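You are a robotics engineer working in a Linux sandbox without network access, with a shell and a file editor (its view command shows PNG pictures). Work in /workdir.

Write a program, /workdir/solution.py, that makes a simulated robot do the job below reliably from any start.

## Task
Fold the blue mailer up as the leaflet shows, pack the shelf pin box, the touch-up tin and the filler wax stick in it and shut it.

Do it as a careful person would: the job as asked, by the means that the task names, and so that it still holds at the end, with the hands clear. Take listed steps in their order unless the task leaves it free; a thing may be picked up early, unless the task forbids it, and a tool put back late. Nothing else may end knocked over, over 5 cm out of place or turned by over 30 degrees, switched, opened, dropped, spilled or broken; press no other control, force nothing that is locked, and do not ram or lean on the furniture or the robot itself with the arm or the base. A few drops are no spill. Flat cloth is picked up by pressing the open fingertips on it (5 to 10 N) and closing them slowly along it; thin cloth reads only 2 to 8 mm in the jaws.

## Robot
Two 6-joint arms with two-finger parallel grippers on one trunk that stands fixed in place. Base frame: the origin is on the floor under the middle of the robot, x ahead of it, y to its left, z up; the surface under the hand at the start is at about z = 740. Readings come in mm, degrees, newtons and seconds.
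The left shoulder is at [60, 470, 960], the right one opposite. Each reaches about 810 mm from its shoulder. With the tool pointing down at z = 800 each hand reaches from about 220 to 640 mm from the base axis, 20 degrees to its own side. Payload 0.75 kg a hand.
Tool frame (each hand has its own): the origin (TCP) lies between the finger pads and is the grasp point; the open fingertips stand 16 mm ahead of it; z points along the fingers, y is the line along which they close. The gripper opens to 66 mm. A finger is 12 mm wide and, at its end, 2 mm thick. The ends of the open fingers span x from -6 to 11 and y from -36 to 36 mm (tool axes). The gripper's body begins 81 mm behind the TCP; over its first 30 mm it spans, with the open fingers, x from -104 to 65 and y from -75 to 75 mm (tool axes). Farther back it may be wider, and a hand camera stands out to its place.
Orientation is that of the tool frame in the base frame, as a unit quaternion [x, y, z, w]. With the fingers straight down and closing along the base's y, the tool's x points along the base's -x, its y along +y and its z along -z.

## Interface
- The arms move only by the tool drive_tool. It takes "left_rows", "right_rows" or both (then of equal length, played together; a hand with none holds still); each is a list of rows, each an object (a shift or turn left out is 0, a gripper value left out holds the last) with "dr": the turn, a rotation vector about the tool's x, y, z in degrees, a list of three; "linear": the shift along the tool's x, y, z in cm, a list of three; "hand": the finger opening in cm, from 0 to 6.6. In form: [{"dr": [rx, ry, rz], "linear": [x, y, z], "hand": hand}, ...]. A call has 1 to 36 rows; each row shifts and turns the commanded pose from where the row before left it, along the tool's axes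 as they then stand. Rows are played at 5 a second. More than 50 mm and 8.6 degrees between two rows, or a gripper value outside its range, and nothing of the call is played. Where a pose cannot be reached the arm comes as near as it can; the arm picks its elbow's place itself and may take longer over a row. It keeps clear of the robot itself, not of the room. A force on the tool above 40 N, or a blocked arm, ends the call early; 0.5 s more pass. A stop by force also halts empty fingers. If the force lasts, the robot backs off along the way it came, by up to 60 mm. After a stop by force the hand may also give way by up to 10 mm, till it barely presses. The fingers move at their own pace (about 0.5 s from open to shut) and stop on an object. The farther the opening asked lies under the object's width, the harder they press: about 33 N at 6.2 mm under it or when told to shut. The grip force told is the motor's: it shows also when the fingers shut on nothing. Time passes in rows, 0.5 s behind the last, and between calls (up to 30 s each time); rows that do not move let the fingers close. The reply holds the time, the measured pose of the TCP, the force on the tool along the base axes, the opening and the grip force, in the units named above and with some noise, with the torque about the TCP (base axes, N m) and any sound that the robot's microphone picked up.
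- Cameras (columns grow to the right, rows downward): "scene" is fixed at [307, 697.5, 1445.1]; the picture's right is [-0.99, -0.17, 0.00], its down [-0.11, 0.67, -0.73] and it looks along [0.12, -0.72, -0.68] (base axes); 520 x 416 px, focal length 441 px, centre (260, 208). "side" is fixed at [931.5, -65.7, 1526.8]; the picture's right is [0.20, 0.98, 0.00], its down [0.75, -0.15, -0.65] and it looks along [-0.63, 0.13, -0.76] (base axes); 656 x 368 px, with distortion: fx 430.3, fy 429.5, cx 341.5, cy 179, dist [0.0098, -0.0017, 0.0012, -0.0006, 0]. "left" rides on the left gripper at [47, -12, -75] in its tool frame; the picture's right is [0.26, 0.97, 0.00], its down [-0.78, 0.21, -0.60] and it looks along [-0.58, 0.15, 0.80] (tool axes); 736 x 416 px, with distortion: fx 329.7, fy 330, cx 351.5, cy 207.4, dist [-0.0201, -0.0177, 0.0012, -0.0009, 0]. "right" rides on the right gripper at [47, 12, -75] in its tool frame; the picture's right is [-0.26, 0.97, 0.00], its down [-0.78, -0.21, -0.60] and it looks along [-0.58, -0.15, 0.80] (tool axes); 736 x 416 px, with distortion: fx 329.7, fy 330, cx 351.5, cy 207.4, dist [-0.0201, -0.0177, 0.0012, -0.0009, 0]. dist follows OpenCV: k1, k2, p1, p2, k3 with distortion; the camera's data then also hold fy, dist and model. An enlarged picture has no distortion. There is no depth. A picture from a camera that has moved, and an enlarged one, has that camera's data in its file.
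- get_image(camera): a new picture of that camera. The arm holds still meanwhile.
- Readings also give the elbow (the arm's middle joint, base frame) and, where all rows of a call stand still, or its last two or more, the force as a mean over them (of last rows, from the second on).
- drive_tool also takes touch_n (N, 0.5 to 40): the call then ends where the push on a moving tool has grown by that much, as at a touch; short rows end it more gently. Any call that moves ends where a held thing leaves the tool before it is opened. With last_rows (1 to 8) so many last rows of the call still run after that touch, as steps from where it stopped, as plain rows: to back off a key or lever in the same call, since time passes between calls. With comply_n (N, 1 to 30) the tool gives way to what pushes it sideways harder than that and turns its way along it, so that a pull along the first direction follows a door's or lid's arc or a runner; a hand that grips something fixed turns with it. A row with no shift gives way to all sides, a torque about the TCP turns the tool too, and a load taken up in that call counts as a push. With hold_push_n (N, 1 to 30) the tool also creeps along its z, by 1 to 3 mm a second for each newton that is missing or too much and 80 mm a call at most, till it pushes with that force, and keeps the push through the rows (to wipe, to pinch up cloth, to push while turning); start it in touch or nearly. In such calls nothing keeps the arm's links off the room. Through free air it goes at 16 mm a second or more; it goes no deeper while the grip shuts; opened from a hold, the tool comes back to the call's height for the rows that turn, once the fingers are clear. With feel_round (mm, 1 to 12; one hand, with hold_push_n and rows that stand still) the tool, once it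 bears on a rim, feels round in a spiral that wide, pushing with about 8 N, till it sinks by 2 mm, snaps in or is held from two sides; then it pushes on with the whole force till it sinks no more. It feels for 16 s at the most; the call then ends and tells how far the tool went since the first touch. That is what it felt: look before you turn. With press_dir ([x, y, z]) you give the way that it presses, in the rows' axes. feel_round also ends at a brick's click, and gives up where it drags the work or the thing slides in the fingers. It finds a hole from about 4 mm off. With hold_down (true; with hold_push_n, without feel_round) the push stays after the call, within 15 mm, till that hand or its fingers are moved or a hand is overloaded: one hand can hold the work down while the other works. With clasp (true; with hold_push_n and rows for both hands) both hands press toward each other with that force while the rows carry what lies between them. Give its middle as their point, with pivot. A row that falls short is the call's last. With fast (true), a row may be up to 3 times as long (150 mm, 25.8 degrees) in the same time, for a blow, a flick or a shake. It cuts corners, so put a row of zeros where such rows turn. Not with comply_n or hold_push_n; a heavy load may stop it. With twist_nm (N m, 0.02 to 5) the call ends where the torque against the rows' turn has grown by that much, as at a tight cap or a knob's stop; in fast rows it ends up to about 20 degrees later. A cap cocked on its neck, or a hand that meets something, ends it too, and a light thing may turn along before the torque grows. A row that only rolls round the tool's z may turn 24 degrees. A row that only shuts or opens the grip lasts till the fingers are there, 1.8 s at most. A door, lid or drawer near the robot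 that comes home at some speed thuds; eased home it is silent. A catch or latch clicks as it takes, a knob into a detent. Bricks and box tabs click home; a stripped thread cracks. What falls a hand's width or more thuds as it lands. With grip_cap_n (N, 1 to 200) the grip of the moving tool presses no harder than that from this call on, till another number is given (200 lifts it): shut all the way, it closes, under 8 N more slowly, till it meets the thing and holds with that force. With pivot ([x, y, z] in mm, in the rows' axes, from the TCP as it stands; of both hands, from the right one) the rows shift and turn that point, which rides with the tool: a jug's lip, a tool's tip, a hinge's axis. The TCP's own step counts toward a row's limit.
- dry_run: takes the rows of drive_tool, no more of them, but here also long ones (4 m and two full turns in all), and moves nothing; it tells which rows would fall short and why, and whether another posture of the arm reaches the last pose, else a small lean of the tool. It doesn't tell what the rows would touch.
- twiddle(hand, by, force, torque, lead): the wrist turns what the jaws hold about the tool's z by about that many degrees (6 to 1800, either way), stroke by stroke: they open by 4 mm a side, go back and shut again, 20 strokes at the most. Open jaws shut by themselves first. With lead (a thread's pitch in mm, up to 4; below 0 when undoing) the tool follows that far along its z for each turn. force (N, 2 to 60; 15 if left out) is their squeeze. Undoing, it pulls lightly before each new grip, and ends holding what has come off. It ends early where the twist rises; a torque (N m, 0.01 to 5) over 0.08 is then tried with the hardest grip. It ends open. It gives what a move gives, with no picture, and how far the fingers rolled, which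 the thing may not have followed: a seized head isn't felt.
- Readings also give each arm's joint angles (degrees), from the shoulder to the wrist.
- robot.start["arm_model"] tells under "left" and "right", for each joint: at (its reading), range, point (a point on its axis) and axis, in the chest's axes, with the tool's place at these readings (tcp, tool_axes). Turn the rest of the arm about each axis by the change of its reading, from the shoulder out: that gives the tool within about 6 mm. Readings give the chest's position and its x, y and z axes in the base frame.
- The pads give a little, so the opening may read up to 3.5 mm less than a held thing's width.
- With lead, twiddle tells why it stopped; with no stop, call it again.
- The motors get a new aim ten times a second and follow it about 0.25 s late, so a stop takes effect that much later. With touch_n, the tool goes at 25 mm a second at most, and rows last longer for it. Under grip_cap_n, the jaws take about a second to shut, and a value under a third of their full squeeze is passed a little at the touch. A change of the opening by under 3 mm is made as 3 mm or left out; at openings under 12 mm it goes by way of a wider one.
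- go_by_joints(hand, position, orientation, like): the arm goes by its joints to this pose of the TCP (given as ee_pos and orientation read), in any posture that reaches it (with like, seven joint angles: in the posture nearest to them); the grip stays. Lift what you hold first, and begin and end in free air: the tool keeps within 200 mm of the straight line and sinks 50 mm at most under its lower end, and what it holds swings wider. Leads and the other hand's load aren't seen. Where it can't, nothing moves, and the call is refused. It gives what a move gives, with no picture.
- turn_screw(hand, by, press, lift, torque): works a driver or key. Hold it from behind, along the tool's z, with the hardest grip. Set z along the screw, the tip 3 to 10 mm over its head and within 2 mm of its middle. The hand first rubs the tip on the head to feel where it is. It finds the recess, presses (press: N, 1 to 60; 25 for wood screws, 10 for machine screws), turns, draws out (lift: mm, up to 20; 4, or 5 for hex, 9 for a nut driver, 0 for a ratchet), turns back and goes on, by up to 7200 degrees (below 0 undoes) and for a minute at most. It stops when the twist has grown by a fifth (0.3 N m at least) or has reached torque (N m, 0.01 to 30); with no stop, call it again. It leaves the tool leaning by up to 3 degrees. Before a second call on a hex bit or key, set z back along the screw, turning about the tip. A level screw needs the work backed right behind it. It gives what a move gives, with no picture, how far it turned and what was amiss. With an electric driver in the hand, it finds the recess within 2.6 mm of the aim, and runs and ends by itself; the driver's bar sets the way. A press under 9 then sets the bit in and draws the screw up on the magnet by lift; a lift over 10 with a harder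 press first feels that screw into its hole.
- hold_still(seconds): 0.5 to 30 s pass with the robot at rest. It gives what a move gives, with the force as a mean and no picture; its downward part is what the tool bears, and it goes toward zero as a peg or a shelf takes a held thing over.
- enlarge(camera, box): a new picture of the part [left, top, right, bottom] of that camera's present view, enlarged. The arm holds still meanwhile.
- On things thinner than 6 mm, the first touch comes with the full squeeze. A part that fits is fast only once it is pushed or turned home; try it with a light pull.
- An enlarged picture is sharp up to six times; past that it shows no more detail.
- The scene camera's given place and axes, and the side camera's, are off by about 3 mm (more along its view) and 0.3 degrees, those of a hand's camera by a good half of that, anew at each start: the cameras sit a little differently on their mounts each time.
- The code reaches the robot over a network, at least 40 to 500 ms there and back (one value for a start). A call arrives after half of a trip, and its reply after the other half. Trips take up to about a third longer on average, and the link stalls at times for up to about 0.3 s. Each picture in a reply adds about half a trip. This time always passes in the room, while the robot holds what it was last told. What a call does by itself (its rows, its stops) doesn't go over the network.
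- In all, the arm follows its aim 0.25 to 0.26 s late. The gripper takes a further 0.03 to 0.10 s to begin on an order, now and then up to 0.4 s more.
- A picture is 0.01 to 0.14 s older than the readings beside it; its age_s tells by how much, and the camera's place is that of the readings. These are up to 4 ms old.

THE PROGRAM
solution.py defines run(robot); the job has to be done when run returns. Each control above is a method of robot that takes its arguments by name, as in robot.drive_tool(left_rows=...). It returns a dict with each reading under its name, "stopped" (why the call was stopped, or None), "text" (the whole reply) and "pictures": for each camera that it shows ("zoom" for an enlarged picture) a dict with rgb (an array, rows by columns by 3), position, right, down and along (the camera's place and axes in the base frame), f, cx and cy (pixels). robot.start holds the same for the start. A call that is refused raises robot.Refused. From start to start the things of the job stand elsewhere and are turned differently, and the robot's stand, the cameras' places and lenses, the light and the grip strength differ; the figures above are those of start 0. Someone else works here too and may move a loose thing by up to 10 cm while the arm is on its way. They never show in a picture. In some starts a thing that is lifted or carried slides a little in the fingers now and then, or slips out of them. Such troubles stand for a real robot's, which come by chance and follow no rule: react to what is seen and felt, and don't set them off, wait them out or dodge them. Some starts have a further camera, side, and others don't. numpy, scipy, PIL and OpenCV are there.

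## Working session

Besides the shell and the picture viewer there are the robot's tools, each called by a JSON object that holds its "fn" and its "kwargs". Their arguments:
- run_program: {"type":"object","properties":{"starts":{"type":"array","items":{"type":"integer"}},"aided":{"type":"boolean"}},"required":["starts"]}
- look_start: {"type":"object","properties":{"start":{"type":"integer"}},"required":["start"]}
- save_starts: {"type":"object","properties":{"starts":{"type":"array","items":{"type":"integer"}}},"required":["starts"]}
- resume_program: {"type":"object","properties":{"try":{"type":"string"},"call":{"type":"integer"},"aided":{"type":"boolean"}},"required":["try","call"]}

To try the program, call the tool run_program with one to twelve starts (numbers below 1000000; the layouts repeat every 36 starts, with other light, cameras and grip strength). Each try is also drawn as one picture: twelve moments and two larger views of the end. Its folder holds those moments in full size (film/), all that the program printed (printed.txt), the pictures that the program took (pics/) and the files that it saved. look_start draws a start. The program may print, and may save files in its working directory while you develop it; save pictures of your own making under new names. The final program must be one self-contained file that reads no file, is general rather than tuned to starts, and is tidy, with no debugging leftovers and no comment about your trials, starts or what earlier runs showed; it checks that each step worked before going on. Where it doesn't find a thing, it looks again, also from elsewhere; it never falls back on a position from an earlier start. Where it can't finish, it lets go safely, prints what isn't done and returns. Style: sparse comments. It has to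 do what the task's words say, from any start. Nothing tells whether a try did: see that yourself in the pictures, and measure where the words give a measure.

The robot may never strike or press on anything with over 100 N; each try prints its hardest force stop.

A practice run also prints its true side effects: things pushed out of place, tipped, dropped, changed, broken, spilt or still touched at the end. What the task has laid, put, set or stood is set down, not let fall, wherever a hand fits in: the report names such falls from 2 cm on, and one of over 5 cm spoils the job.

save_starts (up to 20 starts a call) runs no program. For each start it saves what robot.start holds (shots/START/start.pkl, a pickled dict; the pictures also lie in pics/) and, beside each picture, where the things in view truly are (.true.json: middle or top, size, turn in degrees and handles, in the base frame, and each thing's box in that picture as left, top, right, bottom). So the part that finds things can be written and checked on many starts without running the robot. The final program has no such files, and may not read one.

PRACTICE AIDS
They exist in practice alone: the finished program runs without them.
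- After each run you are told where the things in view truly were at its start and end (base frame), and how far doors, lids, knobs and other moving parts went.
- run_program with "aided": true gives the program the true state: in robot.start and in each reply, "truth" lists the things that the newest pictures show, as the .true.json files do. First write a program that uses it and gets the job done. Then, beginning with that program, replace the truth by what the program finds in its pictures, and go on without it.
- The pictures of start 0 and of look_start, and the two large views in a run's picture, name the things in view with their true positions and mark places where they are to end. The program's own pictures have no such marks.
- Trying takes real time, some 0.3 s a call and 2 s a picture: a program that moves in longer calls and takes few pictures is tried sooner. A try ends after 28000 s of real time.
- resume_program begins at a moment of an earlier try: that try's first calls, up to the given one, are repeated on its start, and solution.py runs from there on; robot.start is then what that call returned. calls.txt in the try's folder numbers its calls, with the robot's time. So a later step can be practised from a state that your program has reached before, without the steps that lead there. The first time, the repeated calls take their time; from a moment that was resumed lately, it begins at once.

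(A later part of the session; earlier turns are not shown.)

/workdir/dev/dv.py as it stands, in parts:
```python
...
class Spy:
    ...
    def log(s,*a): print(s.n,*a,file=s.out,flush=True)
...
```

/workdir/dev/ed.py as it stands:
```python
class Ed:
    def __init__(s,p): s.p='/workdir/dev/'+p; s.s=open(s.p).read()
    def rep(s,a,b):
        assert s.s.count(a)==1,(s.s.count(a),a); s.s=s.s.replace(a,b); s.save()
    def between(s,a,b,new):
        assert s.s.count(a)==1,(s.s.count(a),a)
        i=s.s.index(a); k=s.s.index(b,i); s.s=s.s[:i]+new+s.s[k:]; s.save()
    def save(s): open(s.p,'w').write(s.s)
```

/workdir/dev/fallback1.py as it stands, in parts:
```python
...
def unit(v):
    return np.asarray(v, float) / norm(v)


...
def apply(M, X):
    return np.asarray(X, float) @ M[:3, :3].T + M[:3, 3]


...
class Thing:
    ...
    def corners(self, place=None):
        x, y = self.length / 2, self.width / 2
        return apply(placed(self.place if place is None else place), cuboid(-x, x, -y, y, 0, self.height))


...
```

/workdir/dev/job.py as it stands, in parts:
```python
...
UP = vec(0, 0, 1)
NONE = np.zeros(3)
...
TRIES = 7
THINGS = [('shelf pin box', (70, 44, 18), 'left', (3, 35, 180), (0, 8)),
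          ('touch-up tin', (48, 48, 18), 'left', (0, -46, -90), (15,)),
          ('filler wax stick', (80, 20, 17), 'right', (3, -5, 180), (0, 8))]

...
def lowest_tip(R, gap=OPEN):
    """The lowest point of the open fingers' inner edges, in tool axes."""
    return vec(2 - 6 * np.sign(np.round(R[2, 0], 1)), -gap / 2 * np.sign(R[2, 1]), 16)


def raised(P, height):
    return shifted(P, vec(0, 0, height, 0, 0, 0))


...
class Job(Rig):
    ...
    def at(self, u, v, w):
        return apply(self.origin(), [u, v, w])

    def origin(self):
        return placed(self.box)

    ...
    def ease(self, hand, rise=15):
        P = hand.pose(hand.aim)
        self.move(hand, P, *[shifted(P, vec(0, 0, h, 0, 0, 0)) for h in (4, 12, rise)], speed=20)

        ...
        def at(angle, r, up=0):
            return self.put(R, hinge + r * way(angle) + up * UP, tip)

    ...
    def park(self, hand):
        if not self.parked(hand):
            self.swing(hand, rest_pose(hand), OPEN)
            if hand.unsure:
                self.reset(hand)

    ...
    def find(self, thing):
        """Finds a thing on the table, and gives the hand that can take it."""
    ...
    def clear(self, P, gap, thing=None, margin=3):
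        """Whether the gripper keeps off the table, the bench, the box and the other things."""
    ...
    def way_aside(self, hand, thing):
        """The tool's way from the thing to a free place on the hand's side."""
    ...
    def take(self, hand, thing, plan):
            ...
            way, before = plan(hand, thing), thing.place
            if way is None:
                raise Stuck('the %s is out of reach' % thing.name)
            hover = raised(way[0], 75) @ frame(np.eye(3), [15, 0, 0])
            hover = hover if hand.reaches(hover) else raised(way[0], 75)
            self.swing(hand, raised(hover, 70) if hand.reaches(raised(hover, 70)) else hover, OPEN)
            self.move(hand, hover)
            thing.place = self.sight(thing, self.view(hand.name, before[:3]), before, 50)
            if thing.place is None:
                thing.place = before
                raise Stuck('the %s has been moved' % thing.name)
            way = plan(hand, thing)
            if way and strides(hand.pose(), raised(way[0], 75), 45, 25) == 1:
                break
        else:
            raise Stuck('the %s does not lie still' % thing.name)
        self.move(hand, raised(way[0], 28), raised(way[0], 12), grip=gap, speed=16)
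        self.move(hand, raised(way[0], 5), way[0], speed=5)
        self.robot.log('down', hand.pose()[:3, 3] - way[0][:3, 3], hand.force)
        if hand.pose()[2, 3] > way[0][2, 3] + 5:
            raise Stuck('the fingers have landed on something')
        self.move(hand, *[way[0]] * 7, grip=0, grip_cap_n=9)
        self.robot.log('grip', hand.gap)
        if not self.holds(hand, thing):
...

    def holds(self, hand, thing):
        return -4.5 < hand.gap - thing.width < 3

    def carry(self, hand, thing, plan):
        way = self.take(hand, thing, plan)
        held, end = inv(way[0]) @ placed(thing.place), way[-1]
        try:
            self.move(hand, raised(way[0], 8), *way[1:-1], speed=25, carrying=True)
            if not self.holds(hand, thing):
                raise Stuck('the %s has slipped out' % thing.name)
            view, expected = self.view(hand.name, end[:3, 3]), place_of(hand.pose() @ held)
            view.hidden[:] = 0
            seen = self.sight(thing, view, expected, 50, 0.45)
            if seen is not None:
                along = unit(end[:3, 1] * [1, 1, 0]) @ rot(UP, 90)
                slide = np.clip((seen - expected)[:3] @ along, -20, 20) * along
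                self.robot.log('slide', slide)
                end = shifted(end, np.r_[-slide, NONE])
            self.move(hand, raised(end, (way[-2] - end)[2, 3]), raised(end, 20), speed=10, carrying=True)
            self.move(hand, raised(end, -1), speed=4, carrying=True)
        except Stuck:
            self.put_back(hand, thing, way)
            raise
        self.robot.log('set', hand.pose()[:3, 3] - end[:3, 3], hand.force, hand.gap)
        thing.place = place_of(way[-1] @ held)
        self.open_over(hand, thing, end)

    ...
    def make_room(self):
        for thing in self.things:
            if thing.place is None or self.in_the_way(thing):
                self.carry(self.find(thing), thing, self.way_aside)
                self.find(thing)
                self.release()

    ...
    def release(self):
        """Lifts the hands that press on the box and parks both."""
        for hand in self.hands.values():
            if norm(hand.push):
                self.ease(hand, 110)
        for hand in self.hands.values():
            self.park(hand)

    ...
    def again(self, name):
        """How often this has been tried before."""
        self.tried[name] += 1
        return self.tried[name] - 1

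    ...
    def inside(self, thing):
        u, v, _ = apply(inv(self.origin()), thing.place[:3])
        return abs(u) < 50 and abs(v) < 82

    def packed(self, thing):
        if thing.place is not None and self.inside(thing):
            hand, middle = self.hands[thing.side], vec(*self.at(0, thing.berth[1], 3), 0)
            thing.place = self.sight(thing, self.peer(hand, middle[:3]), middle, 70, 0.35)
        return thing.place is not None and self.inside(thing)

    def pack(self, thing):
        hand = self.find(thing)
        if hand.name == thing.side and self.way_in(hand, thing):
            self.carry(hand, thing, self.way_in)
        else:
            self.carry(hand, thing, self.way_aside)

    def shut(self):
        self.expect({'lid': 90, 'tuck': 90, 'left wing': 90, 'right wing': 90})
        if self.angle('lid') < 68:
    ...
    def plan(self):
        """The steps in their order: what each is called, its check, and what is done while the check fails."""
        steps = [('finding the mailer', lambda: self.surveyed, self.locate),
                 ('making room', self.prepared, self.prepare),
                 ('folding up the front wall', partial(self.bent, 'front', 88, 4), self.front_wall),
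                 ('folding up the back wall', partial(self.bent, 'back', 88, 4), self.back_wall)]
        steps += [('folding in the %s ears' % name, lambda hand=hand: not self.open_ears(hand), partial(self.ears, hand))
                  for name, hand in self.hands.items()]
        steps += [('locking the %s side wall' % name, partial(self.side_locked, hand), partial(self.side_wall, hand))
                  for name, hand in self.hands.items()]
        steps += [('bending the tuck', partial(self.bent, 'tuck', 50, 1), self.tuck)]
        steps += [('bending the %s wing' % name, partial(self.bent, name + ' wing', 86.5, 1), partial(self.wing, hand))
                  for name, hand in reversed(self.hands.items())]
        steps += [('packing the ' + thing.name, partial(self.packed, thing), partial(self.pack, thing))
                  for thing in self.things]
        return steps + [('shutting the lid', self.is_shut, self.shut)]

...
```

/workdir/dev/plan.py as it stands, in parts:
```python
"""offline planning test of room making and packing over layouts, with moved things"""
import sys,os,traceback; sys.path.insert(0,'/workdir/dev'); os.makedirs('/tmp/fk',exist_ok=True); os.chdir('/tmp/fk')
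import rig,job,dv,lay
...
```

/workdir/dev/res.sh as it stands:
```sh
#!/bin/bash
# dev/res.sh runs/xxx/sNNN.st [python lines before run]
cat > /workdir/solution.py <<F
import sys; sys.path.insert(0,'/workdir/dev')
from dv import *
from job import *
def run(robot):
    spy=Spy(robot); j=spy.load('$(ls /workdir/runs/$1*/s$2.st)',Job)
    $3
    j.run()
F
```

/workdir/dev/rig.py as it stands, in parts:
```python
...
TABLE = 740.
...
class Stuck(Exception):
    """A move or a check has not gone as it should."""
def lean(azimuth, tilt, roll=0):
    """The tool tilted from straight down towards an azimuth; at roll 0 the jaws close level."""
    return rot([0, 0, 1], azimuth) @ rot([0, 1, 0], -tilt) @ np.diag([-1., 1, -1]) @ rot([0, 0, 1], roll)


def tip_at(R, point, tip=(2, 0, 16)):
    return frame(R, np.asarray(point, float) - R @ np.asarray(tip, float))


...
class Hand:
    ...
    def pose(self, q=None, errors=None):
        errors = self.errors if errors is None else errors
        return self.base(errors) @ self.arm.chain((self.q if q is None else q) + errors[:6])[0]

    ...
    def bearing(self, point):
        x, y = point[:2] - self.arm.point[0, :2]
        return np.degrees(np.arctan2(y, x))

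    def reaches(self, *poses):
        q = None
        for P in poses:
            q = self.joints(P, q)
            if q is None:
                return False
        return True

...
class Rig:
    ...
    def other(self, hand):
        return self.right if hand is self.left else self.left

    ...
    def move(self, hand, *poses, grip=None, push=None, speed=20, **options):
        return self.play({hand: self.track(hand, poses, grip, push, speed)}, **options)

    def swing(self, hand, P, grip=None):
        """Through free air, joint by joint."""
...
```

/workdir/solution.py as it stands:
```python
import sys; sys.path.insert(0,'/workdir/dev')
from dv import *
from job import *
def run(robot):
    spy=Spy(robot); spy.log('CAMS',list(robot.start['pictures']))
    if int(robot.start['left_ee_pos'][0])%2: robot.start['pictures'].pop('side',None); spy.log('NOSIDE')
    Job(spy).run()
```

View /tmp/a.png

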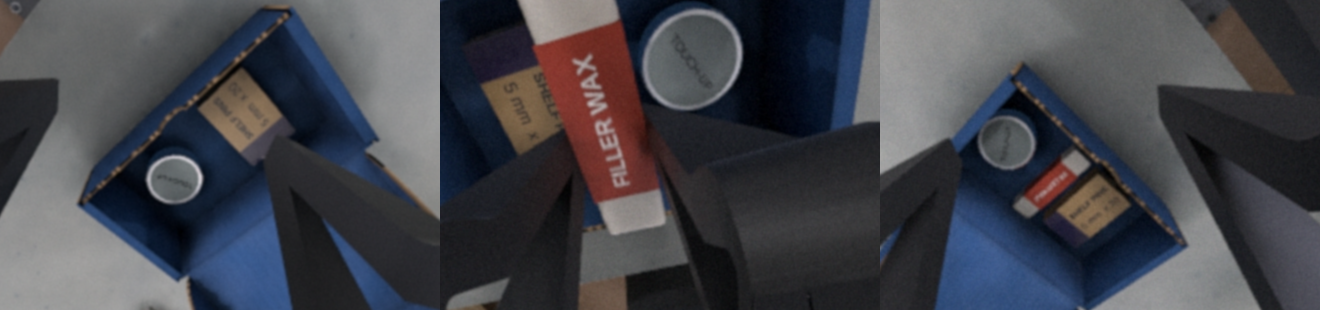

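```bash
cd /workdir; cat > /tmp/e.py <<'E'
import sys; sys.path.insert(0,'/workdir/dev')
from ed import Ed
e=Ed('job.py')
e.rep("(3, 35, 180)","(3, 36, 180)"); e.rep("(0, -46, -90)","(0, -45, -90)"); e.rep("(3, -5, 180)","(1, -3, 180)")
e.rep("""    def holds(self, hand, thing):""","""    def drag(self, hand, thing, goal):
        \"\"\"Draws a thing along under the shut fingertips.\"\"\"
        for tilt, turn in product((0, 15, 35, 50), (0, 35, 70)):
            R = lean(hand.bearing(thing.place) + turn * hand.sign, tilt)
            A, B = [tip_at(R, p[:3] + thing.height * UP, lowest_tip(R, 0)) for p in (thing.place, goal)]
            if hand.reaches(raised(A, 90), A, B, raised(B, 90)) and self.clear(raised(A, 4), 0, thing):
                break
        else:
            raise Stuck('the %s is out of reach' % thing.name)
        down, along = -5 * UP, 3 * unit((B - A)[:3, 3])
        self.swing(hand, raised(A, 90), 0)
        self.move(hand, raised(A, 10), speed=15)
        self.move(hand, A, A, B, B, push=[NONE, down, down + along, down + along], speed=5)
        self.robot.log('dragged', hand.pose()[:3, 3] - B[:3, 3], hand.force)
        self.ease(hand, 90)
        thing.place = vec(*goal[:3], thing.place[3])

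    def holds(self, hand, thing):""")
e.rep("""    def carry(self, hand, thing, plan):
""","""    def move_aside(self, hand, thing):
        if self.way_aside(hand, thing):
            self.carry(hand, thing, self.way_aside)
        else:
            self.drag(hand, thing, thing.place[:3] + 80 * unit(vec(430, 400 * hand.sign, TABLE) - thing.place[:3]))

    def carry(self, hand, thing, plan):
""")
e.rep("                self.carry(self.find(thing), thing, self.way_aside)\n","                self.move_aside(self.find(thing), thing)\n")
e.rep("""        else:
            self.carry(hand, thing, self.way_aside)

    def shut(self):""","""        else:
            self.move_aside(hand, thing)

    def excess(self, thing):
        \"\"\"How far a packed thing lies out towards where the tuck and the wings will come down.\"\"\"
        outline = thing.corners(vec(*thing.place[:3], self.box[3]) if thing.round else None)
        u, v, _ = apply(inv(self.origin()), outline).T
        return vec(min(u.min() + 46, 0), min(v.min() + 76.5, 0) + max(v.max() - 76.5, 0), 0)

    def all_stowed(self):
        stowed = []
        for thing in self.things:
            self.park(self.other(self.hands[thing.side]))
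            stowed.append(self.packed(thing) and not self.excess(thing).any())
        return all(stowed) or self.tried['stow'] > 2 and all(map(self.inside, self.things))

    def stow(self):
        self.again('stow')
        for thing in self.things:
            self.release()
            if not self.inside(thing):
                self.pack(thing)
            elif self.excess(thing).any():
                shift = self.excess(thing) + 7 * np.sign(self.excess(thing))
                hand = self.left if thing.berth[1] > 0 else self.right
                self.drag(hand, thing, thing.place[:3] - self.origin()[:3, :3] @ shift)

    def shut(self):
        self.release()""")
e.rep("""        u, v, _ = apply(inv(self.origin()), thing.place[:3])
        return abs(u) < 50 and abs(v) < 82

    def packed(self, thing):
        if thing.place is not None and self.inside(thing):
""","""        if thing.place is None:
            return False
        u, v, _ = apply(inv(self.origin()), thing.place[:3])
        return abs(u) < 50 and abs(v) < 82

    def packed(self, thing):
        if self.inside(thing):
""")
e.rep("        return thing.place is not None and self.inside(thing)\n","        return self.inside(thing)\n")
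e.rep("        return steps + [('shutting the lid', self.is_shut, self.shut)]","""        return steps + [('checking that the things lie clear of the flaps', self.all_stowed, self.stow),
                        ('shutting the lid', self.is_shut, self.shut)]""")
e.rep("""            self.park(self.other(self.hands[thing.side]))
            stowed.append""","""            stowed.append""")
e.rep("""            hand, middle = self.hands[thing.side], vec(*self.at(0, thing.berth[1], 3), 0)
""","""            hand, middle = self.hands[thing.side], vec(*self.at(0, thing.berth[1], 3), 0)
            self.park(self.other(hand))
""")
e.rep("""        stowed = []
        for thing in self.things:
            stowed.append(self.packed(thing) and not self.excess(thing).any())
""","""        stowed = [self.packed(thing) and not self.excess(thing).any() for thing in self.things]
""")
E
python3 /tmp/e.py; python3 dev/fake.py | tail -12; (python3 dev/plan.py 1 0; python3 dev/plan.py 1 1) > /tmp/p1.txt 2>&1 & (python3 dev/plan.py 2 0; python3 dev/plan.py 2 1) > /tmp/p2.txt 2>&1; wait; cat /tmp/p1.txt /tmp/p2.txt | cut -c1-170 | head; dev/res.sh 074_start50 500 "j.done=14"
```

```text
left [  -4.  -16.   37.  -46.   12. -156.] [ 63.  64. 146. 133. 111. 140.] step 13.9
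right [   7.   -9.   54.  -19.   19. -155.] [ 61.  60. 141. 132. 109. 140.] step 11.3
CLOSE front_wall:894 push_front:211 (12, 'left', 'block/block')
CLOSE front_wall:894 push_front:212 (10, 'left', 'block/block')
CLOSE back_wall:908 fold_back:267 (6, 'left', 'rail/table')
CLOSE back_wall:908 fold_back:270 (9, 'left', 'rail/table')
CLOSE release:850 park:534 (10, 'left', 'f+/card')
CLOSE roll_side:371 follow:345 (6, 'right', 'rail/cam')
CLOSE side_wall:961 seat_tabs:381 (6, 'right', 'rail/cam')
CLOSE side_wall:961 seat_tabs:390 (10, 'right', 'rail/cam')
CLOSE side_wall:961 seat_tabs:401 (10, 'left', 'rail/cam')
CLOSE side_wall:962 ease:117 (10, 'left', 'cam/rail')
```

{"fn": "resume_program", "kwargs": {"try": "074_start50", "call": 500, "aided": true}}

```text
start 50: the program ran to its end; ended at 1524 s after 46 calls; force stops 0; side effects: none; picture: runs/075_start50/film.png
truly, at the start (base frame, mm): blue mailer middle [305.0, 98.0, 741.0], turned -102.0 degrees; shelf pin box middle [379.0, 404.0, 749.0], turned -95.0 degrees; blue mailer inside top [308.0, 97.0, 743.0], turned -102.0 degrees; touch-up tin middle [543.0, 321.0, 749.0], turned -81.0 degrees; filler wax stick middle [500.0, -193.0, 748.0], turned -5.0 degrees; blue mailer left inner wall middle [343.0, 285.0, 741.0], turned to 0.0 degrees (shut 90.0, open 0.0); blue mailer left wall top middle [337.0, 253.0, 741.0], turned to 0.0 degrees (shut 90.0, open 0.0); blue mailer left outer wall middle [330.0, 220.0, 741.0], turned to -0.0 degrees (shut 90.0, open 0.0); blue mailer left front ear middle [246.0, 226.0, 741.0], turned to -0.0 degrees (shut 90.0, open 0.0); blue mailer left back ear middle [409.0, 193.0, 741.0], turned to 0.0 degrees (shut 90.0, open 0.0); blue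 mailer right outer wall middle [279.0, -23.0, 741.0], turned to -0.0 degrees (shut 90.0, open 0.0); blue mailer right wall top middle [273.0, -56.0, 741.0], turned to 0.0 degrees (shut 90.0, open 0.0); blue mailer right back ear middle [363.0, -30.0, 741.0], turned to 0.0 degrees (shut 90.0, open 0.0); blue mailer right inner wall middle [266.0, -89.0, 741.0], turned to 0.0 degrees (shut 90.0, open 0.0); blue mailer right front ear middle [200.0, 4.0, 741.0], turned to -0.0 degrees (shut 90.0, open 0.0); blue mailer back wall middle [387.0, 81.0, 741.0], turned to -0.0 degrees (shut 90.0, open 0.0)
truly, at the end (base frame, mm): blue mailer middle [352.0, 11.0, 741.0], turned -91.0 degrees; shelf pin box middle [353.0, 47.0, 752.0], turned -179.0 degrees; blue mailer inside top [356.0, 10.0, 743.0], turned -91.0 degrees; touch-up tin middle [352.0, -32.0, 752.0], turned -149.0 degrees; filler wax stick middle [356.0, 4.0, 751.0], turned -1.0 degrees; blue mailer left wall top middle [353.0, 101.0, 803.0], turned to 89.7 degrees (shut 90.0, open 0.0); blue mailer right wall top middle [351.0, -80.0, 802.0], turned to 92.9 degrees (shut 90.0, open 0.0); blue mailer left front ear middle [323.0, 101.0, 771.0], turned to 89.5 degrees (shut 90.0, open 0.0); blue mailer left outer wall middle [353.0, 104.0, 772.0], turned to 89.5 degrees (shut 90.0, open 0.0); blue mailer left lid wing middle [354.0, 91.0, 778.0], turned to 92.8 degrees (shut 90.0, open 0.0); blue mailer left inner wall middle [353.0, 97.0, 773.0], turned to 89.6 degrees (shut 90.0, open 0.0); blue mailer right front ear middle [321.0, -79.0, 771.0], turned to 89.7 degrees (shut 90.0, open 0.0); blue mailer right outer wall middle [351.0, -83.0, 772.0], turned to 89.6 degrees (shut 90.0, open 0.0); blue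 mailer right lid wing middle [352.0, -70.0, 778.0], turned to 93.1 degrees (shut 90.0, open 0.0); blue mailer left back ear middle [383.0, 100.0, 770.0], turned to 89.5 degrees (shut 90.0, open 0.0); blue mailer right inner wall middle [351.0, -76.0, 772.0], turned to 86.4 degrees (shut 90.0, open 0.0)
truly, parts that move: blue mailer left inner wall turns from 90 (shut) to 0 (open) degrees: 0 at the start, 0 to 109.6 on the way, 89.6 at the end; blue mailer left wall top turns from 90 (shut) to 0 (open) degrees: 0 at the start, -1.6 to 99.3 on the way, 89.7 at the end; blue mailer left outer wall turns from 90 (shut) to 0 (open) degrees: -0 at the start, -0 to 90.4 on the way, 89.5 at the end; blue mailer left front ear turns from 90 (shut) to 0 (open) degrees: -0 at the start, -55.6 to 157.7 on the way, 89.5 at the end; blue mailer left back ear turns from 90 (shut) to 0 (open) degrees: 0 at the start, -67.6 to 145.5 on the way, 89.5 at the end; blue mailer right outer wall turns from 90 (shut) to 0 (open) degrees: -0 at the start, -0 to 90.5 on the way, 89.6 at the end; blue mailer right wall top turns from 90 (shut) to 0 (open) degrees: 0 at the start, 0 to 98.3 on the way, 92.9 at the end; blue mailer right back ear turns from 90 (shut) to 0 (open) degrees: 0 at the start, -34.2 to 143.4 on the way, 89.5 at the end
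```

```bash
cd /workdir && ls && ls dev && python3 dev/build.py && wc solution.py && cat dev/build.py
```

```text
dev
pics
runs
shots
solution.py
start0
__pycache__
b.sh
build.py
cal1.py
cal2.py
cal3.py
cal4.py
core.py
dv.py
ed.py
exp_w2.py
fake.py
fallback1.py
fitcam.py
fr.py
geo.py
iv.py
job.py
job_050.bak
job_055.bak
lay.py
lib.py
mixed.sh
near.pkl
noside.sh
off.py
ov.py
plan.py
r.sh
res.sh
rig.py
s.sh
sheet.py
things.py
u.py
whole.sh
1880 lines; longest 129
 1879 11494 91188 solution.py
"""Builds the self-contained solution.py from the dev sources."""
import re, sys, ast
head = '''"""Folds the blue mailer up, packs the three things in it and shuts it."""
import re
from collections import Counter
from functools import partial
from itertools import product

import cv2
import numpy as np
from scipy.ndimage import gaussian_filter, map_coordinates
from scipy.spatial import ConvexHull
from scipy.spatial.transform import Rotation
'''
out = head
for name in ('core', 'rig', 'things', 'job'):
    lines = []
    for l in open(f'/workdir/dev/{name}.py').read().split('\n'):
        if re.match(r'(import|from) ', l): continue
        if re.search(r'self\.robot\.log\(|self\.seen\(|self\.looked\(|self\.checkpoint\(|self\.snap\(|#DEV', l): continue
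        lines.append(l.replace('except Stuck as why:', 'except Stuck:'))
    out += '\n\n' + '\n'.join(lines).strip('\n') + '\n'
out = out.replace('Rotation\n\n\ninv', 'Rotation\n\ninv')
ast.parse(out)
open(sys.argv[1] if len(sys.argv) > 1 else '/workdir/solution.py', 'w').write(out)
print(len(out.split('\n')), 'lines; longest', max(map(len, out.split('\n'))))
```

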